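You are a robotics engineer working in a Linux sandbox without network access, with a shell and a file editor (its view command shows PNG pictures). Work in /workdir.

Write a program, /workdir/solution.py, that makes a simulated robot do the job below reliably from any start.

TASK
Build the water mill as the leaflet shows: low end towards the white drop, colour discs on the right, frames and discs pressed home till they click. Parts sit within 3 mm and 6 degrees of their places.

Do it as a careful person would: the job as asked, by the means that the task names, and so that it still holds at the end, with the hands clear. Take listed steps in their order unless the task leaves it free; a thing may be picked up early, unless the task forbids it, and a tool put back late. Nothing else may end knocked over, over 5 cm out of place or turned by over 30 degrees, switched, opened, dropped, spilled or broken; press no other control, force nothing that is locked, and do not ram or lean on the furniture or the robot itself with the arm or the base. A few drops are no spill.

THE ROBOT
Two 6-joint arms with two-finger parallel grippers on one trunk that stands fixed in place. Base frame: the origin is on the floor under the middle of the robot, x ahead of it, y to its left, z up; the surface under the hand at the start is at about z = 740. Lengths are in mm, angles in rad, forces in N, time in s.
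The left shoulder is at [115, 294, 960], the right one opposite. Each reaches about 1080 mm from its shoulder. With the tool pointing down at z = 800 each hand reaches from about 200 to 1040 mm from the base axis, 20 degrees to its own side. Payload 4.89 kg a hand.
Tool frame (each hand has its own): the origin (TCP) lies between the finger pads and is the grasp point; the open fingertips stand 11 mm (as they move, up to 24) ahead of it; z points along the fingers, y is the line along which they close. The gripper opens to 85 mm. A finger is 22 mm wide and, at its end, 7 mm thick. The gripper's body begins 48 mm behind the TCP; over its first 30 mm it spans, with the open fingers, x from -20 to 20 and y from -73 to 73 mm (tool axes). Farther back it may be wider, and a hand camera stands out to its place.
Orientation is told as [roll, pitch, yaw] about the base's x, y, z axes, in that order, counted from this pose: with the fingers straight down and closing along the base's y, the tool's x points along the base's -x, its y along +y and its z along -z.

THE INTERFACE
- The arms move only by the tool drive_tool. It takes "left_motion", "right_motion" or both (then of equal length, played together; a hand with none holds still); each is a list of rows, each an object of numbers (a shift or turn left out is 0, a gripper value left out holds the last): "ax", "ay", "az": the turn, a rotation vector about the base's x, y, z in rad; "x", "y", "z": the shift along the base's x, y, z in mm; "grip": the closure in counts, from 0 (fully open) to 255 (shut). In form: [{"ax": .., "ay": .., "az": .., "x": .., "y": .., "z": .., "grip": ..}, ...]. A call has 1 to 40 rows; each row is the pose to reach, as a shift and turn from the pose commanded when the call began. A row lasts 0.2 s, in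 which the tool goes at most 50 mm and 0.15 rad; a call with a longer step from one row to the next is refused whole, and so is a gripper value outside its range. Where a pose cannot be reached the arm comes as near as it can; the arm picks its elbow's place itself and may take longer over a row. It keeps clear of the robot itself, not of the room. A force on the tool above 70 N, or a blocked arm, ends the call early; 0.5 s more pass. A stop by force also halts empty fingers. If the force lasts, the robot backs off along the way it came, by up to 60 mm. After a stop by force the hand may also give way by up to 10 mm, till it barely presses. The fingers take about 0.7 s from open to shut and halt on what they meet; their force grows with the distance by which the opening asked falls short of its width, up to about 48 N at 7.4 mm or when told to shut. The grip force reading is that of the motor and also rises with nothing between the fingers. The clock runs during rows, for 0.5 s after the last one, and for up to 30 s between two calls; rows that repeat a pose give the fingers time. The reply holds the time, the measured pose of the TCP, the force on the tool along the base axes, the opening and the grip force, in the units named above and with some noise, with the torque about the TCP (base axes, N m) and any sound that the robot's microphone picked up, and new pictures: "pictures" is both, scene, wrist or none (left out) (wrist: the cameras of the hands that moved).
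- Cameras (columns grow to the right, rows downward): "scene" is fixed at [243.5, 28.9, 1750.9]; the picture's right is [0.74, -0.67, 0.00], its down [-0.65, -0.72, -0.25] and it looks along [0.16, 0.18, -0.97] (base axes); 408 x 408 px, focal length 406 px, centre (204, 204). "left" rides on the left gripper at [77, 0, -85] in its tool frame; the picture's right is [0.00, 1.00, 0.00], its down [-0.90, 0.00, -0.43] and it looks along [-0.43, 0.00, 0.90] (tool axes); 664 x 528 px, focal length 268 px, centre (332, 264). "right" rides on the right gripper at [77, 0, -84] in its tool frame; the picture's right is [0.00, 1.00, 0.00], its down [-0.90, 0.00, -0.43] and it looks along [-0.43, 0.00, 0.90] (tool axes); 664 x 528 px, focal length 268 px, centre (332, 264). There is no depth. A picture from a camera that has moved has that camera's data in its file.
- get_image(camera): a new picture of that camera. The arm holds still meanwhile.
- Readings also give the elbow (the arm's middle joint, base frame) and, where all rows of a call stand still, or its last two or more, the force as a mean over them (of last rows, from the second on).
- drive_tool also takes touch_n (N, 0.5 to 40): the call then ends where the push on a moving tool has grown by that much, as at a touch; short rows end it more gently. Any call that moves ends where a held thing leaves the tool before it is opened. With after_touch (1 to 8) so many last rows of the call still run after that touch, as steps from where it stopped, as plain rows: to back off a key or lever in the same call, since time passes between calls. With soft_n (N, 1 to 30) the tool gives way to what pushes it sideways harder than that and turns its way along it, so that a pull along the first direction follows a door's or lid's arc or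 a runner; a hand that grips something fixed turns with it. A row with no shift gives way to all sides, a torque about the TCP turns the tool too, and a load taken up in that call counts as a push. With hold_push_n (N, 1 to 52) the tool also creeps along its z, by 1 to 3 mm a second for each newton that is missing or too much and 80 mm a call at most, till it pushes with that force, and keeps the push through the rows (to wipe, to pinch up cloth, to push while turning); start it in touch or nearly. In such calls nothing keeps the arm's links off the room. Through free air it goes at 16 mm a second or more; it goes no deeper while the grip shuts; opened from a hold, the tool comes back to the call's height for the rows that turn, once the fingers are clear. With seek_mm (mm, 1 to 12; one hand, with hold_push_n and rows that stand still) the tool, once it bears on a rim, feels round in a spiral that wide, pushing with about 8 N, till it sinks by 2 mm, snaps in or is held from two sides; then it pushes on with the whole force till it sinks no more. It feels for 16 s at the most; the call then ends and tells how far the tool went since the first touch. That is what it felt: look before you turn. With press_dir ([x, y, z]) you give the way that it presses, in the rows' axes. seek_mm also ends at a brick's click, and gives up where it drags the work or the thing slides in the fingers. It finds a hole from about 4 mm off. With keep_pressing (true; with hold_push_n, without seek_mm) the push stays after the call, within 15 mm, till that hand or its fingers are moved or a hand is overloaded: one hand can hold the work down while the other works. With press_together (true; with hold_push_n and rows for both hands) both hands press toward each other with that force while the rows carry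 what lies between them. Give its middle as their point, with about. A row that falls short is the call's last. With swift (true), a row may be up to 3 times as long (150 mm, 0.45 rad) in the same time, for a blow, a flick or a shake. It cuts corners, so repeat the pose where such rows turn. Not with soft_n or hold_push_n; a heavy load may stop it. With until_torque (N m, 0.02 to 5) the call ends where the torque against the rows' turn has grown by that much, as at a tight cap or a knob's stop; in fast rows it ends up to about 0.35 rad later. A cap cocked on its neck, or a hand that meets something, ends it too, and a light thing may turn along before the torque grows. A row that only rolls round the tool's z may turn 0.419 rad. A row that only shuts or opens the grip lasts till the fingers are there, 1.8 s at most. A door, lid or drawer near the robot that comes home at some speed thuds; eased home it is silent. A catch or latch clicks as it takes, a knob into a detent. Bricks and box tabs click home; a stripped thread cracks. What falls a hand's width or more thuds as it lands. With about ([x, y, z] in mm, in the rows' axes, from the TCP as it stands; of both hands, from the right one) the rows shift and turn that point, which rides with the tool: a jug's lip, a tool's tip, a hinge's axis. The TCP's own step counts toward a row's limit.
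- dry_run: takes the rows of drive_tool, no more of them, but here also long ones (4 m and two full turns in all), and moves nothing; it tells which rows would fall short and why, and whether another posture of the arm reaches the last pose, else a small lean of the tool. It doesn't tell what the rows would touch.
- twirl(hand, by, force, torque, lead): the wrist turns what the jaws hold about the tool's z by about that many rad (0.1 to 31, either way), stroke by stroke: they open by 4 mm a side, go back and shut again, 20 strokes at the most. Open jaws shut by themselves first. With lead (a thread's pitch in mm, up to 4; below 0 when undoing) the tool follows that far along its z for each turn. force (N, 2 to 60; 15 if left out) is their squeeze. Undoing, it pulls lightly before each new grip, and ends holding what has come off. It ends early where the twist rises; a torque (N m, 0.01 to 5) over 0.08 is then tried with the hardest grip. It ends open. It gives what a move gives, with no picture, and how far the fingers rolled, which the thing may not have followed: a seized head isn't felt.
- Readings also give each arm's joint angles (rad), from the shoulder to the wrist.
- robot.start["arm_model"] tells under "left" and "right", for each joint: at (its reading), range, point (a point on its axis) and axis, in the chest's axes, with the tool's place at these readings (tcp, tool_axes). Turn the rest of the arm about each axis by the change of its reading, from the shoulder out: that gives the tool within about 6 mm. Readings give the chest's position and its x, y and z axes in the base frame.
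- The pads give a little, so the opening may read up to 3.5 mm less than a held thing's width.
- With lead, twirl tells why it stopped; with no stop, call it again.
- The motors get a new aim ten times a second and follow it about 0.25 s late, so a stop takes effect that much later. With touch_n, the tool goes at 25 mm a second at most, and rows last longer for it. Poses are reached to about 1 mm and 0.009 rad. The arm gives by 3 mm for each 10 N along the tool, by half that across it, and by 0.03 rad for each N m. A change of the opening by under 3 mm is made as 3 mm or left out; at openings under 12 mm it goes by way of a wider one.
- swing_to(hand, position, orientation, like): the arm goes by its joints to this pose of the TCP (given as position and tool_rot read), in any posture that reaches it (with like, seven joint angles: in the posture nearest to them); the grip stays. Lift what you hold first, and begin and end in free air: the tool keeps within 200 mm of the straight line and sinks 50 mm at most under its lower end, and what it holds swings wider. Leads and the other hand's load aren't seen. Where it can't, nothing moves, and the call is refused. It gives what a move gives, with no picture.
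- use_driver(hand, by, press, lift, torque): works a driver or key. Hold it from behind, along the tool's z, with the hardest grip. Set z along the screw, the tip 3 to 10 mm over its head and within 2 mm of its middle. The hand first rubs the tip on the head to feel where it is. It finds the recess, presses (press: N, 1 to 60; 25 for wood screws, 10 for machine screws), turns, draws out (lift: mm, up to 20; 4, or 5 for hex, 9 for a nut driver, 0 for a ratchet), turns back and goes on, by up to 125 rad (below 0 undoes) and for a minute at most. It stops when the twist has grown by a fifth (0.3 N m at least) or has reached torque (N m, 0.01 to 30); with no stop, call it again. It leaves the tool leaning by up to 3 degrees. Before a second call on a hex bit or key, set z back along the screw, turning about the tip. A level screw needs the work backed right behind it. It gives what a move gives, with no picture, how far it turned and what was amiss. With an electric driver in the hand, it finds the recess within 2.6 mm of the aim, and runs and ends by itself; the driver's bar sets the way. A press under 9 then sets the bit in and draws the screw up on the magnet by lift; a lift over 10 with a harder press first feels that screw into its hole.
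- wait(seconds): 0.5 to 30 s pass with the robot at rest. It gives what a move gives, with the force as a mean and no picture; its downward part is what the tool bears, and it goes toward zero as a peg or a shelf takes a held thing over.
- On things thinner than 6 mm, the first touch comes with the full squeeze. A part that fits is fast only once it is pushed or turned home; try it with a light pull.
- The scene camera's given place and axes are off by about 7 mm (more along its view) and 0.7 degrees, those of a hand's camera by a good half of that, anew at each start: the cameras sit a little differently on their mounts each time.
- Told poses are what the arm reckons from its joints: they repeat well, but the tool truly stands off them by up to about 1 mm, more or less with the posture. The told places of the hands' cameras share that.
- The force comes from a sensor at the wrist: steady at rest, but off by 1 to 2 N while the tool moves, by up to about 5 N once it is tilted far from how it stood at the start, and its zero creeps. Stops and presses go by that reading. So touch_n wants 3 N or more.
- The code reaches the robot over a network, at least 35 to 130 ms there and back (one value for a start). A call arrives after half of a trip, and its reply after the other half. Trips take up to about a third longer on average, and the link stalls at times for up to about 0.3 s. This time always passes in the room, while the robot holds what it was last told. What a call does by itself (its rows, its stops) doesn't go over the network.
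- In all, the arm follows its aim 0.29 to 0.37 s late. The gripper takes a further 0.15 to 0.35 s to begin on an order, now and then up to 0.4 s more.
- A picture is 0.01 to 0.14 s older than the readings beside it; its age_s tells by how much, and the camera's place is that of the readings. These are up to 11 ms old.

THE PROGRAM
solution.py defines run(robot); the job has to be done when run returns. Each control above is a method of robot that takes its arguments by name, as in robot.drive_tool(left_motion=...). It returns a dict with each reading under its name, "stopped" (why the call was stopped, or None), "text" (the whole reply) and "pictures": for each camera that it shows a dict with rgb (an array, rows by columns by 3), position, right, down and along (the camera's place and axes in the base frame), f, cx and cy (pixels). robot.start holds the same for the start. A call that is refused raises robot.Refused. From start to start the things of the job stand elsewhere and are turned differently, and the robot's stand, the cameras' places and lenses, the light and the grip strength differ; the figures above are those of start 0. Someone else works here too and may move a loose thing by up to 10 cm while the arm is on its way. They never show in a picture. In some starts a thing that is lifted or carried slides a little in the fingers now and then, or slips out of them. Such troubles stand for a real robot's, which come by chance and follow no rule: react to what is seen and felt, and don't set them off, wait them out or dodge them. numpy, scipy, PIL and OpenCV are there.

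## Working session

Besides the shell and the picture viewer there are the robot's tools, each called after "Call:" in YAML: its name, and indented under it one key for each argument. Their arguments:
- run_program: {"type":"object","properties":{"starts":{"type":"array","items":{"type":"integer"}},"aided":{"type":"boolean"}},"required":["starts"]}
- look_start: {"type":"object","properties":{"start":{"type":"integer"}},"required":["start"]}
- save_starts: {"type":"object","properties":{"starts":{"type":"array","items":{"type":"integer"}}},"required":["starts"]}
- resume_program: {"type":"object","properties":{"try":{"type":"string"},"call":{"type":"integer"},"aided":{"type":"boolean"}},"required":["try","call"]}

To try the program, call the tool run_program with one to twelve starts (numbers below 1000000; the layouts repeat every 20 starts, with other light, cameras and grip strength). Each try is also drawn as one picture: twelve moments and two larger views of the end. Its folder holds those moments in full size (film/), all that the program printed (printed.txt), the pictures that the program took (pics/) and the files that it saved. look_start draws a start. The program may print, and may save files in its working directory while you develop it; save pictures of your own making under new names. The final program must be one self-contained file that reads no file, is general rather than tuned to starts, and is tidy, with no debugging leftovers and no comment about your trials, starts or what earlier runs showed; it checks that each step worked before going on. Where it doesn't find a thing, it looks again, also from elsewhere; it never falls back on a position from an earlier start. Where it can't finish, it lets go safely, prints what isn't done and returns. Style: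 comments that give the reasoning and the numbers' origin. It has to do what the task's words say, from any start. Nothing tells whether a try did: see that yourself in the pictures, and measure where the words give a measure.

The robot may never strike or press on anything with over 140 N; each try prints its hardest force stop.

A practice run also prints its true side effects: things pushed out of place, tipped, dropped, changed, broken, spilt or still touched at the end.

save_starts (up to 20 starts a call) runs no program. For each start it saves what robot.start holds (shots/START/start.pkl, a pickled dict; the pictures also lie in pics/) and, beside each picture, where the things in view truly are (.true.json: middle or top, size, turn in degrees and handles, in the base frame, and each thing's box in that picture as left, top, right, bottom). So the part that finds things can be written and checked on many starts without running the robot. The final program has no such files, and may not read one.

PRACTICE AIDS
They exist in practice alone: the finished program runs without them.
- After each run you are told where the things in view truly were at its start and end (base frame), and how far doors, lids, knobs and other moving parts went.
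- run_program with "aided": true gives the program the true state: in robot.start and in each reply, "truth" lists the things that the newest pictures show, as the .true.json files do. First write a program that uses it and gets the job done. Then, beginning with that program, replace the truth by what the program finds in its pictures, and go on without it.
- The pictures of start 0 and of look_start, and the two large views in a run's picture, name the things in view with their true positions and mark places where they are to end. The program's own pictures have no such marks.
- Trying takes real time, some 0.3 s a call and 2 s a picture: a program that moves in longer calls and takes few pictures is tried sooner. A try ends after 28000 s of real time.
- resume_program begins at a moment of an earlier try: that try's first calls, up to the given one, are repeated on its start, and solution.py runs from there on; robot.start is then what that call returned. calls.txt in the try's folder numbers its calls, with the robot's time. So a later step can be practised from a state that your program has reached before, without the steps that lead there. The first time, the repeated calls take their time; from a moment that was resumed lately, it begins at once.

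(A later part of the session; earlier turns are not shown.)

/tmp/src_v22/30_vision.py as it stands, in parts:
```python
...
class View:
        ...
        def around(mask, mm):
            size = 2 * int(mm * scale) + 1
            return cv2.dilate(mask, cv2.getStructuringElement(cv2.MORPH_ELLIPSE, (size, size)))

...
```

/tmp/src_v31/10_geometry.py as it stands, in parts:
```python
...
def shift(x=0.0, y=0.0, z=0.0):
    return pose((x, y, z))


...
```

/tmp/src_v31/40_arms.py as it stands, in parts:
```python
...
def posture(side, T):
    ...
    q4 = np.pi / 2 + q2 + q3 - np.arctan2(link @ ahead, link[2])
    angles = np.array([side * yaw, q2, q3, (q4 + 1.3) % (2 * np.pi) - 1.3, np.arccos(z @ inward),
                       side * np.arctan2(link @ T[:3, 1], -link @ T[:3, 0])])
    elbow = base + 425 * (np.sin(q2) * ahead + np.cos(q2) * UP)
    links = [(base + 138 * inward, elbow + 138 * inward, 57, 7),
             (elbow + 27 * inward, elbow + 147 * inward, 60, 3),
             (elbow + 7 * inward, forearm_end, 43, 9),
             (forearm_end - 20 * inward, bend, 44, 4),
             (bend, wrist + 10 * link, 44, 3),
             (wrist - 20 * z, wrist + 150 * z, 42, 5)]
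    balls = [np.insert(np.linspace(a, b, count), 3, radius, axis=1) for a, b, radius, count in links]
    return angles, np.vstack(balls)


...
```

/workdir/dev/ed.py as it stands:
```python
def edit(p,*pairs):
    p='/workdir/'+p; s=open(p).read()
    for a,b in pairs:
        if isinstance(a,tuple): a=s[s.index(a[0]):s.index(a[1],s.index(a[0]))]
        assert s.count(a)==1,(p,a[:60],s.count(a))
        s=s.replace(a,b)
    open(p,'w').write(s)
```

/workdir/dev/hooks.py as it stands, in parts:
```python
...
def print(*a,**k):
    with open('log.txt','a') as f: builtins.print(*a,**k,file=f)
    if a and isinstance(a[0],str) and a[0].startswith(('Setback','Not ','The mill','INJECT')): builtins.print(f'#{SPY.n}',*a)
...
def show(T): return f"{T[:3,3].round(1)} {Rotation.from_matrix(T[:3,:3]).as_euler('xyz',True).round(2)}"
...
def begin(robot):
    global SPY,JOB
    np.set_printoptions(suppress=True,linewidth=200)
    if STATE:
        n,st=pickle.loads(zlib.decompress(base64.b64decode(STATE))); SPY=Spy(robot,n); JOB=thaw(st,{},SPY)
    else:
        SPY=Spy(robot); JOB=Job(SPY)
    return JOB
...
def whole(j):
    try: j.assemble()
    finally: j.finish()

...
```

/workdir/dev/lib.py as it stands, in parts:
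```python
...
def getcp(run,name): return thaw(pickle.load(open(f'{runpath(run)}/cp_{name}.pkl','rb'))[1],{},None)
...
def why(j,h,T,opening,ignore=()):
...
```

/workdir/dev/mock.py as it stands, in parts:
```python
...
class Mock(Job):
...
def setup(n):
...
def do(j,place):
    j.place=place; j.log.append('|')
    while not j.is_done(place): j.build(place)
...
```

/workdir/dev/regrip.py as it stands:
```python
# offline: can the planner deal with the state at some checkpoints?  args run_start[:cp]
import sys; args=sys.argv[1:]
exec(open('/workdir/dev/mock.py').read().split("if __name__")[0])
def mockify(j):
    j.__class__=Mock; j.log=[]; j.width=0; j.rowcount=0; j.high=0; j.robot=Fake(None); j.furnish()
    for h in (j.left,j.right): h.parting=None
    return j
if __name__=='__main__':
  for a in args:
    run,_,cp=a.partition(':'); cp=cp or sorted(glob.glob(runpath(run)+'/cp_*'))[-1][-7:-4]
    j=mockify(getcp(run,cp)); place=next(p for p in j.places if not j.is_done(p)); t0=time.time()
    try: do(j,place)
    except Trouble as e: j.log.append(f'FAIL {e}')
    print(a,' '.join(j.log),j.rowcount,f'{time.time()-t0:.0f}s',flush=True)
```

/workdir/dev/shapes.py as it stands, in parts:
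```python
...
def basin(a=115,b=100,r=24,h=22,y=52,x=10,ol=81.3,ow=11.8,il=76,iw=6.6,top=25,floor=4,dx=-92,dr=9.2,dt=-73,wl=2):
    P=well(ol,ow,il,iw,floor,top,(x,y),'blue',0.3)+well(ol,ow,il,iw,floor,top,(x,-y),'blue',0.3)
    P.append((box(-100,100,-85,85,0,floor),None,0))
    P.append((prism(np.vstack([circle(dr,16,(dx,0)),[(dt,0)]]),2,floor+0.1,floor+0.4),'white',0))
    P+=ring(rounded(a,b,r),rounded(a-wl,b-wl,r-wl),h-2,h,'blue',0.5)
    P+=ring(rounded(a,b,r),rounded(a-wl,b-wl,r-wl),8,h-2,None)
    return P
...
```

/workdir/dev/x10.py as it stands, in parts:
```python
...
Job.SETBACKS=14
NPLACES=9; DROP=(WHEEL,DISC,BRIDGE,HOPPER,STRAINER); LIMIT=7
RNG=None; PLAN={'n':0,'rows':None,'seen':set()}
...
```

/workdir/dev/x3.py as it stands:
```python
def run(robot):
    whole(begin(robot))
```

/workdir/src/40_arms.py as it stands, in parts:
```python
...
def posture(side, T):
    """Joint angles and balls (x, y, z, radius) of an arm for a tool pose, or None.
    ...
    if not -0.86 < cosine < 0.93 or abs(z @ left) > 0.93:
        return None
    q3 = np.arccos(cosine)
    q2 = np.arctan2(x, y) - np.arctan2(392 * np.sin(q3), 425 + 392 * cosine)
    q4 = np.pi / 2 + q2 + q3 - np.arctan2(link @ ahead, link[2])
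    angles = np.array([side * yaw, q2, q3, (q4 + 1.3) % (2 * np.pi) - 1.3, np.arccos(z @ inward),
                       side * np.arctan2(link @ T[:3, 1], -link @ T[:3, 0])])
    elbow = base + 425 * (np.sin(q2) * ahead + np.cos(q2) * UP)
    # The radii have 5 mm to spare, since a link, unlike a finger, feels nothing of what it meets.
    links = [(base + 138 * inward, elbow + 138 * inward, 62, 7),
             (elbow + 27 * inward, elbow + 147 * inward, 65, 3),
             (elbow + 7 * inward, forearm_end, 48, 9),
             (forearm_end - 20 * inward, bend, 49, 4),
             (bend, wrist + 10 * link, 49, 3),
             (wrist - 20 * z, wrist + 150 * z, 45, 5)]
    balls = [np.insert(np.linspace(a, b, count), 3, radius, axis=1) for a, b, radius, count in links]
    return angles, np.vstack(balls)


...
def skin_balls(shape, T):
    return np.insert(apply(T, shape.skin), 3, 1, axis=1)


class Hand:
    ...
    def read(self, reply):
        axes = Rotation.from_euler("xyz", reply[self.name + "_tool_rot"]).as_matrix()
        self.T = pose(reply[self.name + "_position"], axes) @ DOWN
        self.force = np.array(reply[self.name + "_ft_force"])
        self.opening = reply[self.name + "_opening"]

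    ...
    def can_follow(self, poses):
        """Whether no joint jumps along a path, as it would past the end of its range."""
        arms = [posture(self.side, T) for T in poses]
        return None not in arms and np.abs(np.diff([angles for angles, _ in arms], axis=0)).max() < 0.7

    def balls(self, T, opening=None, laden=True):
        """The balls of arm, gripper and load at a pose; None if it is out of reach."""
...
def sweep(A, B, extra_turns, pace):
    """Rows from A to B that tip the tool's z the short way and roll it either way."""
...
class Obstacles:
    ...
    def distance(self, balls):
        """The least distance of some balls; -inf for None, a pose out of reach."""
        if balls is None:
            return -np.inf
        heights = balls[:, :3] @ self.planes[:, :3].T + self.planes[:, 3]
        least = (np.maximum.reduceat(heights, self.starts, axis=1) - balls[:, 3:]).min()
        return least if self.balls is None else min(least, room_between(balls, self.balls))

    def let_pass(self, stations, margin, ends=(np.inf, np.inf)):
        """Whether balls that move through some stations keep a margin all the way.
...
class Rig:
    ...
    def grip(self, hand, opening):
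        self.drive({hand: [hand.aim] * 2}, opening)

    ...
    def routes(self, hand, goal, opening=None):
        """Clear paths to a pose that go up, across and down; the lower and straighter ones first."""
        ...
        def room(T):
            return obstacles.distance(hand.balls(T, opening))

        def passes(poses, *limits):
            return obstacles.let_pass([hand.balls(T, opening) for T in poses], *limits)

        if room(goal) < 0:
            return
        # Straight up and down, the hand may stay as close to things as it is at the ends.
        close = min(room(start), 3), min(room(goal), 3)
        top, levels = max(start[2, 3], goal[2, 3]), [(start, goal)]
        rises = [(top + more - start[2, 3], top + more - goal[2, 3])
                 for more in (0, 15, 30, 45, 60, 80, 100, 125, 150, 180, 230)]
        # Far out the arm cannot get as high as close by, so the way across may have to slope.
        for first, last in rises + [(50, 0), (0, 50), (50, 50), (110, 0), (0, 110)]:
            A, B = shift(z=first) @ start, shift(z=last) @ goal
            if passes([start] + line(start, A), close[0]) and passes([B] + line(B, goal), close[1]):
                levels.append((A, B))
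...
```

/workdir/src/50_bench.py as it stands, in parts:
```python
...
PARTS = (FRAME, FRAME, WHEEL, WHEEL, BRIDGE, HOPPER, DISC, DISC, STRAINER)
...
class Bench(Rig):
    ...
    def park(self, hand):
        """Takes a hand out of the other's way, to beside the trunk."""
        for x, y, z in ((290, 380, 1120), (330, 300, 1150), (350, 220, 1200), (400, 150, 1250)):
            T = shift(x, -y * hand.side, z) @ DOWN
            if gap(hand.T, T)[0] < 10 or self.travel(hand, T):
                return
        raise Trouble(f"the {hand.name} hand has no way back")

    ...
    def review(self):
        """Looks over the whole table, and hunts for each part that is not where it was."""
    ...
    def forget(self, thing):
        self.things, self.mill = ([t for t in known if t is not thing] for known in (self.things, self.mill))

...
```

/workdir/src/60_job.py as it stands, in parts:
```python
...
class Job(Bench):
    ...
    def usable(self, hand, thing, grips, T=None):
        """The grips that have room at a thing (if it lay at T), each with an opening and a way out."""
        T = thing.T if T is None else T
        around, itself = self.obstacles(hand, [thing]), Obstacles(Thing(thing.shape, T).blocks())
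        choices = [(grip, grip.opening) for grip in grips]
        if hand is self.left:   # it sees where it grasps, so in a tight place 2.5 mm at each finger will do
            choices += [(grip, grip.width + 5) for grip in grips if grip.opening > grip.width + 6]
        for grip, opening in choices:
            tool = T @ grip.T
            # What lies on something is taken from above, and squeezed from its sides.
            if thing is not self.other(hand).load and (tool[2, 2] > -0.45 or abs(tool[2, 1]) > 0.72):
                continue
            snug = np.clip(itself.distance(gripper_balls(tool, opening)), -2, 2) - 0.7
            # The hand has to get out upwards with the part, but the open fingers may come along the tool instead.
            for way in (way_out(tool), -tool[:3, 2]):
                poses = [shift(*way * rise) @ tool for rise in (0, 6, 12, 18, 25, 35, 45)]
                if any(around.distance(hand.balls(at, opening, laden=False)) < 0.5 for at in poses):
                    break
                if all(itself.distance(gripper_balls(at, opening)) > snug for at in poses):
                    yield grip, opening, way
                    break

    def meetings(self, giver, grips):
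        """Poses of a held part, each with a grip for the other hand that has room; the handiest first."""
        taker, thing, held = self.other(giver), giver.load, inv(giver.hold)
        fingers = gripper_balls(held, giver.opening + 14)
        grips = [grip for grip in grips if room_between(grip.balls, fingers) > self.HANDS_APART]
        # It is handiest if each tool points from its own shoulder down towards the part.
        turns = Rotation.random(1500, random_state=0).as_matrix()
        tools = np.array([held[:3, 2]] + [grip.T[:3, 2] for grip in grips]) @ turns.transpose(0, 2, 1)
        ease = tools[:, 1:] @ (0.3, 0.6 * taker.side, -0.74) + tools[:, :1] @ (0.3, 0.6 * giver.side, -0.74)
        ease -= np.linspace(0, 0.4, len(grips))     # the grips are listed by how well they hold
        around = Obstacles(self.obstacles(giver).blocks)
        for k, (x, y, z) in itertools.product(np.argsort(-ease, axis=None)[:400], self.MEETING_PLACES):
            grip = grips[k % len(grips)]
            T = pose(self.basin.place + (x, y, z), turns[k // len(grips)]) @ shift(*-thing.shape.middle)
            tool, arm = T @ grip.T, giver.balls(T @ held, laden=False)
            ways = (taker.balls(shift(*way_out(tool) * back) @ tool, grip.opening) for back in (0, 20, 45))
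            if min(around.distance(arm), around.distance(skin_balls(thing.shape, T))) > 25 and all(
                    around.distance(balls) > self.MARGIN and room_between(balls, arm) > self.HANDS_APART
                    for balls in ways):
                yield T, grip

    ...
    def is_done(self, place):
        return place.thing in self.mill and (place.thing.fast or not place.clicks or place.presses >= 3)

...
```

```bash
cd /workdir && python3 - <<'E'
exec(open('dev/ed.py').read())
edit('src/40_arms.py',
("""    # The radii have 5 mm to spare, since a link, unlike a finger, feels nothing of what it meets.
""","""    # The links before the wrist's middle feel nothing of what they meet, so they have 5 mm to spare.
"""),
("(bend, wrist + 10 * link, 49, 3)","(bend, wrist + 10 * link, 44, 3)"),
("wrist + 150 * z, 45, 5)","wrist + 150 * z, 42, 5)"),
("close = min(room(start), 3), min(room(goal), 3)","close = min(room(start), 1.5), min(room(goal), 3)"))
E
time bash dev/mockall.sh
```

```text
0 | g0 h75 l0|g0 h75 l0|g0 h183|g0 h203|g0 h163 l40 r40|g0 h218 l40 r40|g0 h202|g0 h244|g2 h298|v3 888 10s
1 | g20 h116 l0|g12 h97 l0|g0 h183|g1 h189|g5 h52 l32 r40|g2 h138 l40 r40|g0 h432|g0 h244|g2 h298|v3 965 10s
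2 | g0 h75 l0|g0 h75 l0|g0 h183|g0 h203|g0 h163 l40 r40|g0 h218 l40 r25|g0 h202|g0 h244|g0 h298|v3 898 8s
3 | g0 h75 l0|g0 h75 l0|g0 h183|g0 h188|g1 h163 l40 r32|g0 h218 l40 r32|g0 h217|g0 h244|g2 h298|v3 902 8s
4 | g0 h75 l0|g0 h75 l0|g0 h183|g0 h203|g3 h187 l32 r32|g0 h218 l32 r32|g0 h202|g0 h244|g2 h298|v3 882 7s
5 | g0 h75 l0|g0 h75 l0|g0 h183|g1 h204|g3 h188 l32 r40|g0 h218 l32 r40|g0 h202|g0 h244|g6 h298|v3 891 7s
6 | g0 h75 l0|g0 h75 l0|g0 h113|g3 h208|g0 h143 l25 r40|g0 h218 l32 r40|g0 h202|g0 h244|g2 h298|v3 894 9s
7 | g0 h75 l0|g0 h75 l0|g0 h163|g0 h188|g0 h163 l40 r32|g2 h218 l40 r25|g0 h217|g0 h244|g0 h298|v3 911 10s
8 | g4 h195 l0|g0 h75 l0|g0 h183|g0 h203|g3 h188 l32 r40|g1 h218 l32 r40|g1 h432|g0 h244|g2 h298|v3 934 11s
9 | g0 h75 l0|g0 h75 l0|g0 h163|g0 h203|g0 h163 l40 r32|g0 h218 l40 r32|g0 h202|g0 h244|g0 h298|v3 893 9s
10 | g0 h75 l0|g0 h75 l0|g0 h163|g0 h203|g0 h163 l40 r40|g0 h218 l40 r40|g0 h217|g0 h244|g0 h298|v3 884 10s
11 | g0 h75 l0|g0 h75 l0|g0 h183|g0 h203|g0 h162 l40 r40|g0 h218 l40 r32|g0 h217|g0 h244|g0 h298|v3 901 11s
12 | g0 h75 l0|g0 h75 l0|g0 h163|g0 h188|g0 h143 l40 r40|g0 h218 l40 r32|g0 h202|g0 h244|g0 h298|v3 887 10s
13 | g0 h75 l0|g0 h75 l0|g0 h163|g0 h188|g0 h163 l40 r35|g0 h218 l40 r35|g0 h202|g0 h244|g0 h298|v3 890 9s
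14 | g0 h75 l0|g0 h75 l0|g0 h163|g0 h188|g0 h143 l40 r32|g0 h218 l32 r40|g0 h217|g0 h244|g0 h298|v3 910 9s
15 | g0 h75 l0|g0 h75 l0|g0 h163|g0 h188|g0 h188 l40 r25|g0 h218 l40 r35|g0 h202|g0 h244|g0 h298|v3 884 10s
16 | g0 h75 l0|g0 h75 l0|g0 h183|g0 h203|g0 h188 l40 r40|g0 h218 l32 r40|g0 h202|g0 h244|g0 h298|v3 891 11s
17 | g0 h75 l0|g0 h75 l0|g0 h183|g0 h203|g80 h180 l40 r25|g4 h218 l40 r35|g0 h217|g0 h244|g2 h298|v3 917 11s
18 | g0 h75 l0|g0 h75 l0|g0 h163|g0 h188|g0 h143 l32 r40|g0 h218 l32 r32|g0 h217|g0 h244|g0 h298|v3 895 12s
19 | g0 h75 l0|g0 h75 l0|g0 h183|g1 h204|g0 h163 l40 r40|g6 h218 l32 r40|g0 h202|g0 h244|g2 FAIL strainer: Trouble("there is no way to the strainer's place") 825 10s
real	1m47.098s
user	3m16.822s
sys	0m0.401s
```

```bash
cd /workdir && cat > /tmp/dbg.py <<'E'
import sys; sys.argv=sys.argv[:1]
exec(open('/workdir/dev/mock.py').read().split("if __name__")[0])
for n in (19,):
    j=setup(n); j.park(j.right)
    try:
        for place in j.places: do(j,place)
    except Trouble as e:
        h=j.left; print(n,e,'at',show(h.aim),why(j,h,h.aim,h.opening))
        thing=h.load
        print(' start',[why(j,h,shift(z=z)@h.aim,h.opening) for z in range(-26,40,3)],posture(h.side,h.aim)[0].round(2))
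        for goal in place.goals:
            T=j.basin.T@shift(z=place.entry+20)@goal@inv(h.hold)
            print(len(list(j.routes(h,T))))
            A=shift(z=T[2,3]-h.aim[2,3])@h.aim
            print([why(j,h,P,h.opening) for P in sweep(A,T,0,35)])
E
python3 /tmp/dbg.py
```

```text
19 there is no way to the strainer's place at [ 301.9 -180.1  810.2] [-180.   12. -179.] 8:w1-hopper
 start ['-0:load-tray', '2:fore-hopper', '4:fore-hopper', '7:fore-hopper', '8:load-tray', '8:load-tray', '8:load-tray', '8:load-tray', '8:load-tray', '7:w1-hopper', '5:w1-hopper', '3:w1-hopper', '1:w1-hopper', '0:w1-hopper', '3:w1-hopper', '6:w1-hopper', '9:w1-hopper', '12:w1-hopper', '15:w1-hopper', '18:w1-hopper', '21:w1-hopper', '24:w1-hopper'] [1.05 0.59 1.76 2.45 1.75 1.06]
0
['81:finger-hopper', '72:finger-hopper', '61:load-hopper', '41:load-hopper', '37:load-hopper', '35:load-hopper', '19:load-hopper', '19:load-hopper', '19:load-hopper', '19:load-hopper']
0
['84:finger-hopper', '81:finger-hopper', '80:finger-hopper', '75:finger-hopper', '71:finger-hopper', '69:finger-hopper', '64:finger-hopper', '56:finger-hopper', '54:finger-hopper', '46:load-hopper', '36:load-hopper', '32:load-hopper', '31:load-hopper', '31:load-hopper', '15:load-hopper', '13:load-hopper', '14:load-hopper', '14:load-hopper', 'roll3.1', 'roll-3.1', 'roll-3.0', '19:load-hopper']
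```

```bash
cd /workdir && python3 - <<'E'
exec(open('dev/ed.py').read())
edit('src/40_arms.py',
("close = min(room(start), 1.5), min(room(goal), 3)","close = min(room(start), 0), min(room(goal), 3)"),
("        # Straight up and down, the hand may stay as close to things as it is at the ends.\n",
 "        # Straight down, the hand may pass as close to things as it ends; straight up, it goes as it came.\n"))
edit('src/60_job.py',
("""                if any(around.distance(hand.balls(at, opening, laden=False)) < 0.5 for at in poses):
                    break
""","""                if not around.let_pass([hand.balls(at, opening, laden=False) for at in poses[::2]], 1.5):
                    break
"""))
E
time bash dev/mockall.sh
```

```text
0 | g0 h75 l0|g0 h75 l0|g0 h183|g0 h203|g0 h163 l40 r40|g0 h218 l40 r40|g0 h202|g0 h244|g2 h298|v3 888 9s
1 | g20 h116 l0|g12 h97 l0|g0 h183|g1 h189|g5 h52 l32 r40|g2 h138 l40 r40|g0 h432|g0 h244|g6 h298|v3 966 10s
2 | g0 h75 l0|g0 h75 l0|g0 h183|g0 h203|g0 h163 l40 r40|g0 h218 l40 r25|g0 h202|g0 h244|g0 h298|v3 898 8s
3 | g0 h75 l0|g0 h75 l0|g0 h183|g0 h188|g1 h163 l40 r32|g0 h218 l40 r32|g0 h217|g0 h244|g2 h298|v3 902 10s
4 | g0 h75 l0|g0 h75 l0|g0 h183|g0 h203|g3 h187 l32 r32|g0 h218 l32 r32|g0 h202|g0 h244|g2 h298|v3 882 8s
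5 | g0 h75 l0|g0 h75 l0|g0 h183|g1 h204|g3 h188 l32 r40|g0 h218 l32 r40|g0 h202|g0 h244|g6 h298|v3 891 9s
6 | g0 h75 l0|g0 h75 l0|g0 h113|g3 h208|g0 h143 l25 r40|g0 h218 l32 r40|g0 h202|g0 h244|g2 h298|v3 894 7s
7 | g0 h75 l0|g0 h75 l0|g0 h163|g0 h188|g0 h163 l40 r32|g2 h218 l40 r25|g0 h217|g0 h244|g0 h298|v3 911 13s
8 | g4 h195 l0|g0 h75 l0|g0 h183|g0 h203|g3 h188 l32 r40|g1 h218 l32 r40|g1 h432|g0 h244|g2 h298|v3 934 15s
9 | g0 h75 l0|g0 h75 l0|g0 h163|g0 h203|g0 h163 l40 r32|g0 h218 l40 r32|g0 h202|g0 h244|g2 h298|v3 893 13s
10 | g0 h75 l0|g0 h75 l0|g0 h163|g0 h203|g0 h163 l40 r40|g0 h218 l40 r40|g0 h217|g0 h244|g0 h298|v3 884 10s
11 | g0 h75 l0|g0 h75 l0|g0 h183|g0 h203|g0 h162 l40 r40|g0 h218 l40 r32|g0 h217|g0 h244|g0 h298|v3 901 10s
12 | g0 h75 l0|g0 h75 l0|g0 h163|g0 h188|g0 h143 l40 r40|g0 h218 l40 r32|g0 h202|g0 h244|g0 h298|v3 887 10s
13 | g0 h75 l0|g0 h75 l0|g0 h163|g0 h188|g0 h163 l40 r35|g0 h218 l40 r35|g0 h202|g0 h244|g0 h298|v3 890 10s
14 | g0 h75 l0|g0 h75 l0|g0 h163|g0 h188|g0 h143 l40 r32|g0 h218 l32 r40|g0 h217|g0 h244|g0 h298|v3 910 9s
15 | g0 h75 l0|g0 h75 l0|g0 h163|g0 h188|g0 h188 l40 r25|g0 h218 l40 r35|g0 h202|g0 h244|g0 h298|v3 884 8s
16 | g0 h75 l0|g0 h75 l0|g0 h183|g0 h203|g0 h188 l40 r40|g0 h218 l32 r40|g0 h202|g0 h244|g2 h298|v3 891 10s
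17 | g0 h75 l0|g0 h75 l0|g0 h183|g0 h203|g80 h180 l40 r25|g4 h218 l40 r35|g0 h217|g0 h244|g2 h298|v3 917 10s
18 | g0 h75 l0|g0 h75 l0|g0 h163|g0 h188|g0 h143 l32 r40|g0 h218 l32 r32|g0 h217|g0 h244|g0 h298|v3 895 11s
19 | g0 h75 l0|g0 h75 l0|g0 h183|g1 h204|g0 h163 l40 r40|g6 h218 l32 r40|g0 h202|g0 h244|g6 h298|v3 910 10s
real	1m45.649s
user	3m26.639s
sys	0m0.462s
```

```bash
cd /workdir && cat > /tmp/dbg.py <<'E'
import sys; sys.argv=sys.argv[:1]
exec(open('/workdir/dev/regrip.py').read().split("if __name__=='__main__':\n  for")[0])
import traceback
_d=Mock.drive
def drive(s,paths,grip=None,**o):
    for h,p in paths.items():
        if not h.can_follow([h.aim]+list(p)):
            print(h.name,[f.name for f in traceback.extract_stack()][1:-1],[None if posture(h.side,T) is None else posture(h.side,T)[0].round(2).tolist() for T in [h.aim]+list(p)])
    return _d(s,paths,grip,**o)
Mock.drive=drive
j=mockify(getcp('34_40','287')); place=next(p for p in j.places if not j.is_done(p))
try: do(j,place)
except Trouble as e: j.log.append(f'FAIL {e}')
print(' '.join(j.log))
E
python3 /tmp/dbg.py; ls runs | tail -30; ls runs/034_start40 | grep cp_ | tr '\n' ' '; cat runs/034_start40/printed.txt
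```

```text
right ['do', 'build', 'fetch', 'pick_up', 'pass_on', 'let_go', 'slide', 'follow'] [[0.23, 0.27, 2.52, 3.95, 0.9, 1.71], [0.2, 0.23, 2.55, 3.93, 0.88, 1.7], [0.18, 0.2, 2.58, 3.92, 0.86, 1.68], None, None, None]
right ['do', 'build', 'fetch', 'pick_up', 'pass_on', 'park', 'travel', 'slide', 'follow'] [None, None, None, None, [-0.15, -0.53, 2.6, 2.55, 0.67, 0.85], [-0.2, -0.61, 2.54, 2.26, 0.69, 0.65], [-0.24, -0.67, 2.48, 2.03, 0.74, 0.49], [-0.28, -0.69, 2.42, 1.85, 0.79, 0.35], [-0.31, -0.71, 2.37, 1.72, 0.86, 0.23], [-0.33, -0.71, 2.32, 1.61, 0.93, 0.13], [-0.36, -0.71, 2.27, 1.53, 1.0, 0.05], [-0.37, -0.71, 2.23, 1.47, 1.07, -0.03], [-0.39, -0.71, 2.2, 1.43, 1.14, -0.1], [-0.4, -0.71, 2.17, 1.39, 1.21, -0.16], [-0.41, -0.72, 2.14, 1.37, 1.29, -0.21], [-0.41, -0.72, 2.12, 1.35, 1.36, -0.27], [-0.42, -0.73, 2.1, 1.34, 1.43, -0.33], [-0.43, -0.74, 2.09, 1.33, 1.5, -0.38], [-0.44, -0.75, 2.09, 1.34, 1.57, -0.44], [-0.44, -0.75, 2.09, 1.34, 1.57, -0.44]]
| none spare(w48.0) Rspare(w16.0) g15 !follow !follow h248 l32 r40
023_start16
023_start17
024_start11
024_start15
024_start17
024_start4
025_start11
025_start15
025_start17
025_start4
026_start4
027_start20
027_start22
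027_start23
027_start25
027_start27
027_start29
028_start27
029_start25
030_start25
031_start11
031_start17
031_start21
031_start4
032_start17
033_start17
034_start40
034_start42
034_start46
034_start47
cp_015.pkl cp_034.pkl cp_044.pkl cp_062.pkl cp_072.pkl cp_102.pkl cp_122.pkl cp_152.pkl cp_171.pkl cp_209.pkl cp_230.pkl cp_244.pkl cp_287.pkl cp_327.pkl cp_368.pkl cp_409.pkl cp_450.pkl cp_491.pkl cp_532.pkl cp_573.pkl cp_614.pkl cp_655.pkl #80 INJECT drop of wheel at [505. -96. 840.]
#82 Setback: injected.
#130 INJECT drop of wheel at [590. -32. 981.]
#132 Setback: injected.
#179 INJECT drop of disc at [412. 332. 898.]
#181 Setback: injected.
#248 Setback: the disc had to be pushed out of its corner.
#317 Setback: the disc could not be grasped.
#358 Setback: the disc could not be grasped.
#399 Setback: the disc could not be grasped.
#440 Setback: the disc could not be grasped.
#481 Setback: the disc could not be grasped.
#522 Setback: the disc could not be grasped.
#563 Setback: the disc could not be grasped.
#604 Setback: the disc could not be grasped.
#645 Setback: the disc could not be grasped.
#686 Setback: the disc could not be grasped.
#688 Not done: the upper disc is not in its place; the bridge is not in its place; the hopper is not in its place; the strainer is not in its place.
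```

```bash
cd /workdir && python3 - <<'E'
exec(open('dev/ed.py').read())
edit('src/60_job.py',
("""            tool, arm = T @ grip.T, giver.balls(T @ held, laden=False)
""","""            tool = T @ grip.T
            arm, drawn_back = (giver.balls(T @ held @ shift(z=-back), laden=False) for back in (0, 45))
"""),
("""            if min(around.distance(arm), around.distance(skin_balls(thing.shape, T))) > 25 and all(
""","""            if min(map(around.distance, (arm, drawn_back, skin_balls(thing.shape, T)))) > 25 and all(
"""))
E
python3 dev/regrip.py 34_40:287 34_40:244 31_17 27_27; cat runs/034_start42/printed.txt;  ls runs/034_start42 | grep cp_ | tr '\n' ' '; cat runs/034_start47/printed.txt;  ls runs/034_start47 | grep cp_ | tr '\n' ' '; cat dev/build.py; cat dev/m4.py
```

```text
34_40:287 | none spare(w48.0) Rspare(w16.0) g15 h254 l32 r40 348 10s
34_40:244 | none spare(w48.0) Rspare(w16.0) g7 h246 l25 r40 253 4s
31_17 | g80 h179 l40 r25 185 2s
27_27 | none spare(w26.4) Rspare(w12) g0 h337 l0 248 2s
#84 INJECT drop of wheel at [611.  77. 901.]
#86 Setback: injected.
#153 INJECT drop of wheel at [711.  78. 845.]
#155 Setback: injected.
#204 INJECT drop of disc at [516. 585. 798.]
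#206 Setback: injected.
#297 INJECT drop of disc at [577. 541. 962.]
#299 Setback: injected.
#342 Setback: the disc is not where it was.
#461 INJECT drop of bridge at [660. 416. 942.]
#463 Setback: injected.
#545 INJECT drop of hopper at [633. 364. 983.]
#547 Setback: injected.
#557 Setback: the hopper is not to be seen.
#566 Setback: the hopper is not to be seen.
#575 Setback: the hopper is not to be seen.
#584 Setback: the hopper is not to be seen.
#593 Setback: the hopper is not to be seen.
#602 Setback: the hopper is not to be seen.
#611 Setback: the hopper is not to be seen.
#613 Not done: the hopper is not in its place; the strainer is not in its place.
cp_014.pkl cp_033.pkl cp_043.pkl cp_066.pkl cp_076.pkl cp_125.pkl cp_145.pkl cp_175.pkl cp_195.pkl cp_246.pkl cp_269.pkl cp_283.pkl cp_338.pkl cp_382.pkl cp_436.pkl cp_452.pkl cp_483.pkl cp_537.pkl cp_557.pkl cp_566.pkl cp_575.pkl cp_584.pkl cp_593.pkl cp_602.pkl cp_611.pkl #86 INJECT drop of wheel at [444.  35. 940.]
#88 Setback: injected.
#135 INJECT drop of wheel at [535.  -2. 965.]
#137 Setback: injected.
#185 INJECT drop of disc at [415. 361. 904.]
#187 Setback: injected.
#295 INJECT drop of disc at [390. 543. 957.]
#297 Setback: injected.
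#380 Setback: the disc is not where it was.
#498 INJECT drop of bridge at [531. 322. 956.]
#500 Setback: injected.
#582 INJECT drop of hopper at [367.  40. 982.]
#584 Setback: injected.
#625 Setback: the hopper is not where it was.
#666 Setback: the hopper is not where it was.
#713 INJECT drop of strainer at [ 339. -116.  971.]
#715 Setback: injected.
#792 The mill is built.
cp_015.pkl cp_039.pkl cp_050.pkl cp_068.pkl cp_078.pkl cp_108.pkl cp_127.pkl cp_157.pkl cp_176.pkl cp_216.pkl cp_272.pkl cp_287.pkl cp_326.pkl cp_406.pkl cp_473.pkl cp_489.pkl cp_520.pkl cp_574.pkl cp_604.pkl cp_645.pkl cp_686.pkl cp_705.pkl cp_759.pkl # python3 dev/build.py [exp.py] [checkpoint.pkl] [-v N]   (no arguments: the clean program)
import sys,glob,base64,zlib,pickle
a=sys.argv[1:]; v=1
if '-v' in a: i=a.index('-v'); v=int(a[i+1]); del a[i:i+2]
s=''.join(open(f).read() for f in sorted(glob.glob('/workdir/src/[0-9]*.py'))).rstrip()+'\n'
if a:
    st=None
    if len(a)>1:
        raw=open(glob.glob(a[1])[0],'rb').read(); st=base64.b64encode(zlib.compress(raw)).decode(); print('resume after call',pickle.loads(raw)[0])
    s+=f'\nVERBOSE={v}\nDRAW={int(v>0)}\nSTATE={st!r}\n'+open('/workdir/dev/hooks.py').read()+open(a[0]).read()+'\nrun=guarded(run)\n'
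compile(s,'solution.py','exec'); open('/workdir/solution.py','w').write(s)
# python3 dev/m4.py run_start:file ... -> m.png (2 columns)
import sys,glob,pickle
from PIL import Image
ims=[]
for a in sys.argv[1:]:
    r,n=a.split(':'); r,st=r.split('_'); d=glob.glob(f'/workdir/runs/{int(r):03d}_start{st}')[0]
    if n[0]=='f': ims.append(Image.open(f'{d}/fit_{int(n[1:]):03d}.jpg').resize((664,528),Image.LANCZOS))
    else: ims.append(Image.fromarray(pickle.load(open(f'{d}/view_{int(n):03d}.pkl','rb'))[0]['rgb'][::-1,::-1]))
W=Image.new('RGB',(1328,528*((len(ims)+1)//2)))
for k,i in enumerate(ims): W.paste(i,(664*(k%2),528*(k//2)))
W.save('/workdir/m.png')
```

```bash
cd /workdir && python3 dev/build.py dev/x3.py runs/034_start42/cp_557.pkl
```

```text
resume after call 557
```

Call:
resume_program:
  try: "034_start42"
  call: 557

```text
start 42: the program ran to its end; ended at 1023 s after 71 calls; force stops 0; side effects: none; picture: runs/035_start42/film.png
truly, at the start (base frame, mm): mill basin middle [621.0, 365.0, 753.0], turned -92.0 degrees; paddle wheel middle [710.0, 70.0, 787.0], turned 94.0 degrees; paddle wheel middle [610.0, 69.0, 787.0], turned 94.0 degrees; yellow bridge middle [655.0, 560.0, 773.0], turned -3.0 degrees; orange hopper middle [512.0, 141.0, 784.0], turned -89.0 degrees; hopper strainer middle [515.0, 11.0, 763.0], turned -86.0 degrees; side frame middle [665.0, 716.0, 836.0], turned -93.0 degrees; colour disc middle [521.0, 685.0, 753.0], turned -68.0 degrees; side frame middle [662.0, 659.0, 836.0], turned -93.0 degrees; colour disc middle [516.0, 585.0, 753.0], turned -43.0 degrees; wheel tray middle [618.0, 77.0, 753.0], turned -89.0 degrees; frame tray middle [613.0, 626.0, 752.0], turned -93.0 degrees
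truly, at the end (base frame, mm): mill basin middle [626.0, 363.0, 753.0], turned -91.0 degrees; paddle wheel middle [656.0, 356.0, 891.0], turned 179.0 degrees; paddle wheel middle [586.0, 356.0, 816.0], turned 179.0 degrees; yellow bridge middle [659.0, 363.0, 936.0], turned -91.0 degrees; orange hopper middle [634.0, 364.0, 982.0], turned -91.0 degrees; hopper strainer middle [635.0, 364.0, 1020.0], turned -91.0 degrees; side frame middle [639.0, 415.0, 835.0], turned -91.0 degrees; colour disc middle [655.0, 291.0, 891.0], turned -1.0 degrees; side frame middle [637.0, 311.0, 835.0], turned -91.0 degrees; colour disc middle [584.0, 292.0, 816.0], turned 179.0 degrees; mini oven door middle [677.0, -361.0, 1053.0], turned to -0.0 degrees (shut 0.0, open 88.0)
truly, parts that move: mini oven door turns from 0 (shut) to 88 (open) degrees: -0 at the start, -0 to -0 on the way, -0 at the end; top drawer slides from 0 (shut) to 475 (open) mm: 0 at the start, 0 to 0 on the way, 0 at the end
#557 Setback: the hopper is not to be seen.
#628 The mill is built.
```

```bash
cd /workdir && cat > dev/x11.py <<'E'
# forgets the fallen parts, looks everything over and goes on
def run(robot):
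    j=begin(robot)
    for t in [t for t in j.things if t.shape in PARTS and t not in j.mill and not t.level]: j.forget(t)
    j.review()
    whole(j)
E
python3 dev/build.py dev/x11.py runs/034_start40/cp_209.pkl
```

```text
resume after call 209
```

Call:
resume_program:
  try: "034_start40"
  call: 209

```text
start 40: the program ran to its end; ended at 649 s after 204 calls; force stops 0; side effects: none; picture: runs/036_start40/film.png
truly, at the start (base frame, mm): mill basin middle [511.0, 165.0, 753.0], turned -91.0 degrees; paddle wheel middle [604.0, -105.0, 787.0], turned 93.0 degrees; paddle wheel middle [504.0, -104.0, 787.0], turned 93.0 degrees; yellow bridge middle [536.0, 365.0, 773.0], turned 4.0 degrees; orange hopper middle [408.0, -29.0, 784.0], turned -91.0 degrees; hopper strainer middle [408.0, -159.0, 763.0], turned -88.0 degrees; side frame middle [529.0, 521.0, 836.0], turned -86.0 degrees; colour disc middle [389.0, 476.0, 753.0], turned -61.0 degrees; side frame middle [532.0, 464.0, 836.0], turned -86.0 degrees; colour disc middle [395.0, 376.0, 753.0], turned -36.0 degrees; wheel tray middle [512.0, -96.0, 753.0], turned -91.0 degrees; frame tray middle [488.0, 427.0, 752.0], turned -86.0 degrees; water mill leaflet middle [824.0, 190.0, 873.0], turned -92.0 degrees
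truly, at the end (base frame, mm): mill basin middle [514.0, 167.0, 753.0], turned -91.0 degrees; paddle wheel middle [544.0, 159.0, 891.0], turned 179.0 degrees; paddle wheel middle [474.0, 159.0, 816.0], turned 0.0 degrees; yellow bridge middle [546.0, 167.0, 936.0], turned -91.0 degrees; orange hopper middle [522.0, 168.0, 982.0], turned 89.0 degrees; hopper strainer middle [523.0, 167.0, 1020.0], turned -91.0 degrees; side frame middle [526.0, 219.0, 835.0], turned -91.0 degrees; colour disc middle [543.0, 94.0, 891.0], turned -1.0 degrees; side frame middle [525.0, 115.0, 835.0], turned -91.0 degrees; colour disc middle [474.0, 95.0, 816.0], turned 0.0 degrees; mini oven door middle [527.0, -561.0, 1053.0], turned to -0.0 degrees (shut 0.0, open 88.0); frame tray middle [488.0, 427.0, 752.0], turned -86.0 degrees
truly, parts that move: mini oven door turns from 0 (shut) to 88 (open) degrees: -0 at the start, -0 to -0 on the way, -0 at the end
solution.py:2328: RuntimeWarning: invalid value encountered in arccos
  print('   TAKE',thing.shape.name,show(thing.T),g and f'lean in part {np.degrees(np.arccos(-g.T[2,2])):.0f} dir {g.T[:3,2].round(2)} world {(thing.T@g.T)[:3,2].round(2)} w{g.width}')
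#413 The mill is built.
```

```bash
cd /workdir && cat runs/027_start20/printed.txt runs/027_start29/printed.txt; sed -i 's/    j.review()/    j.review(); j.places=j.places[:NPLACES]/' dev/x11.py; echo 'NPLACES=9' >> dev/x11.py; sed 's/NPLACES=9/NPLACES=2; Job.inspect=lambda s:True; Job.SETBACKS=6/' dev/x11.py > dev/x12.py; python3 dev/build.py dev/x12.py runs/027_start20/cp_132.pkl
```

```text
#24 INJECT drop of frame at [529. 337. 814.]
#26 Setback: injected.
#75 INJECT drop of frame at [528. 524. 774.]
#77 Setback: injected.
#109 Setback: the frame is not where it was.
#132 Setback: the second frame lies out of reach.
#141 Setback: the second frame lies out of reach.
#150 Setback: the second frame lies out of reach.
#159 Setback: the second frame lies out of reach.
#161 Not done: the second frame is not in its place.
#24 INJECT drop of frame at [543. 199. 814.]
#26 Setback: injected.
#67 INJECT drop of frame at [546. 295. 934.]
#69 Setback: injected.
#89 Setback: the second frame lies out of reach.
#98 Setback: the second frame lies out of reach.
#107 Setback: the second frame lies out of reach.
#116 Setback: the second frame lies out of reach.
#125 Setback: the second frame lies out of reach.
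#127 Not done: the second frame is not in its place.
resume after call 132
```

Call:
resume_program:
  try: "027_start20"
  call: 132

```text
start 20: the program ran to its end; ended at 492 s after 176 calls; force stops 0; side effects: none; picture: runs/037_start20/film.png
truly, at the start (base frame, mm): mill basin middle [511.0, 165.0, 753.0], turned -91.0 degrees; paddle wheel middle [603.0, -105.0, 787.0], turned 93.0 degrees; paddle wheel middle [503.0, -104.0, 787.0], turned 93.0 degrees; yellow bridge middle [536.0, 365.0, 773.0], turned 4.0 degrees; orange hopper middle [408.0, -29.0, 784.0], turned -91.0 degrees; hopper strainer middle [408.0, -159.0, 763.0], turned -88.0 degrees; side frame middle [529.0, 521.0, 836.0], turned -86.0 degrees; colour disc middle [389.0, 476.0, 753.0], turned -61.0 degrees; side frame middle [532.0, 464.0, 836.0], turned -86.0 degrees; colour disc middle [396.0, 376.0, 753.0], turned -36.0 degrees; frame tray middle [488.0, 426.0, 752.0], turned -86.0 degrees; wheel tray middle [512.0, -96.0, 753.0], turned -91.0 degrees; water mill leaflet middle [824.0, 190.0, 873.0], turned -92.0 degrees
truly, at the end (base frame, mm): mill basin middle [511.0, 166.0, 753.0], turned -90.0 degrees; paddle wheel middle [606.0, -106.0, 787.0], turned 179.0 degrees; paddle wheel middle [505.0, -107.0, 787.0], turned 118.0 degrees; yellow bridge middle [537.0, 368.0, 773.0], turned 4.0 degrees; orange hopper middle [410.0, -30.0, 784.0], turned -91.0 degrees; hopper strainer middle [409.0, -160.0, 763.0], turned -88.0 degrees; side frame middle [573.0, 31.0, 767.0], turned -91.0 degrees; colour disc middle [389.0, 477.0, 753.0], turned -61.0 degrees; side frame middle [523.0, 114.0, 835.0], turned -90.0 degrees; colour disc middle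 [396.0, 377.0, 753.0], turned -36.0 degrees; mini oven door middle [527.0, -561.0, 1053.0], turned to -0.0 degrees (shut 0.0, open 88.0); frame tray middle [487.0, 430.0, 752.0], turned -86.0 degrees
truly, parts that move: mini oven door turns from 0 (shut) to 88 (open) degrees: -0 at the start, -0 to -0 on the way, -0 at the end
#167 Setback: the right hand fell short: stopped in row 2 (right hand): the held thing left the tool; the commanded pose is now the measured one.
#169 Setback: the right hand fell short: stopped in row 6 (right hand): the held thing left the tool; the commanded pose is now the measured one.
#207 Setback: the hands cannot meet at the frame.
#239 Setback: the hands cannot meet at the frame.
#271 Setback: the hands cannot meet at the frame.
#303 Setback: the hands cannot meet at the frame.
#308 Not done: the second frame is not in its place.
```

```bash
cd /workdir && python3 dev/build.py dev/x12.py runs/027_start29/cp_089.pkl
```

```text
resume after call 89
```

Call:
resume_program:
  try: "027_start29"
  call: 89

```text
start 29: the program ran to its end; ended at 287 s after 85 calls; force stops 0; side effects: none; picture: runs/038_start29/film.png
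truly, at the start (base frame, mm): mill basin middle [526.0, 151.0, 753.0], turned -91.0 degrees; paddle wheel middle [586.0, -109.0, 787.0], turned 95.0 degrees; paddle wheel middle [486.0, -112.0, 787.0], turned 95.0 degrees; yellow bridge middle [566.0, 369.0, 773.0], turned 4.0 degrees; orange hopper middle [387.0, -42.0, 784.0], turned -88.0 degrees; hopper strainer middle [392.0, -172.0, 763.0], turned -85.0 degrees; side frame middle [556.0, 525.0, 836.0], turned -86.0 degrees; colour disc middle [417.0, 477.0, 753.0], turned -61.0 degrees; side frame middle [560.0, 468.0, 836.0], turned -86.0 degrees; colour disc middle [425.0, 377.0, 753.0], turned -36.0 degrees; frame tray middle [516.0, 429.0, 752.0], turned -86.0 degrees; wheel tray middle [493.0, -104.0, 753.0], turned -88.0 degrees
truly, at the end (base frame, mm): mill basin middle [534.0, 159.0, 753.0], turned -88.0 degrees; paddle wheel middle [586.0, -109.0, 787.0], turned 95.0 degrees; paddle wheel middle [486.0, -112.0, 787.0], turned 95.0 degrees; yellow bridge middle [572.0, 381.0, 773.0], turned -4.0 degrees; orange hopper middle [387.0, -42.0, 784.0], turned -88.0 degrees; hopper strainer middle [392.0, -172.0, 763.0], turned -85.0 degrees; side frame middle [548.0, 108.0, 835.0], turned -88.0 degrees; colour disc middle [417.0, 477.0, 753.0], turned -61.0 degrees; side frame middle [544.0, 212.0, 835.0], turned -88.0 degrees; colour disc middle [425.0, 377.0, 753.0], turned -36.0 degrees; mini oven door middle [577.0, -561.0, 1053.0], turned to -0.0 degrees (shut 0.0, open 88.0); frame tray middle [516.0, 430.0, 752.0], turned -86.0 degrees
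truly, parts that move: mini oven door turns from 0 (shut) to 88 (open) degrees: -0 at the start, -0 to -0 on the way, -0 at the end
#174 The mill is built.
```

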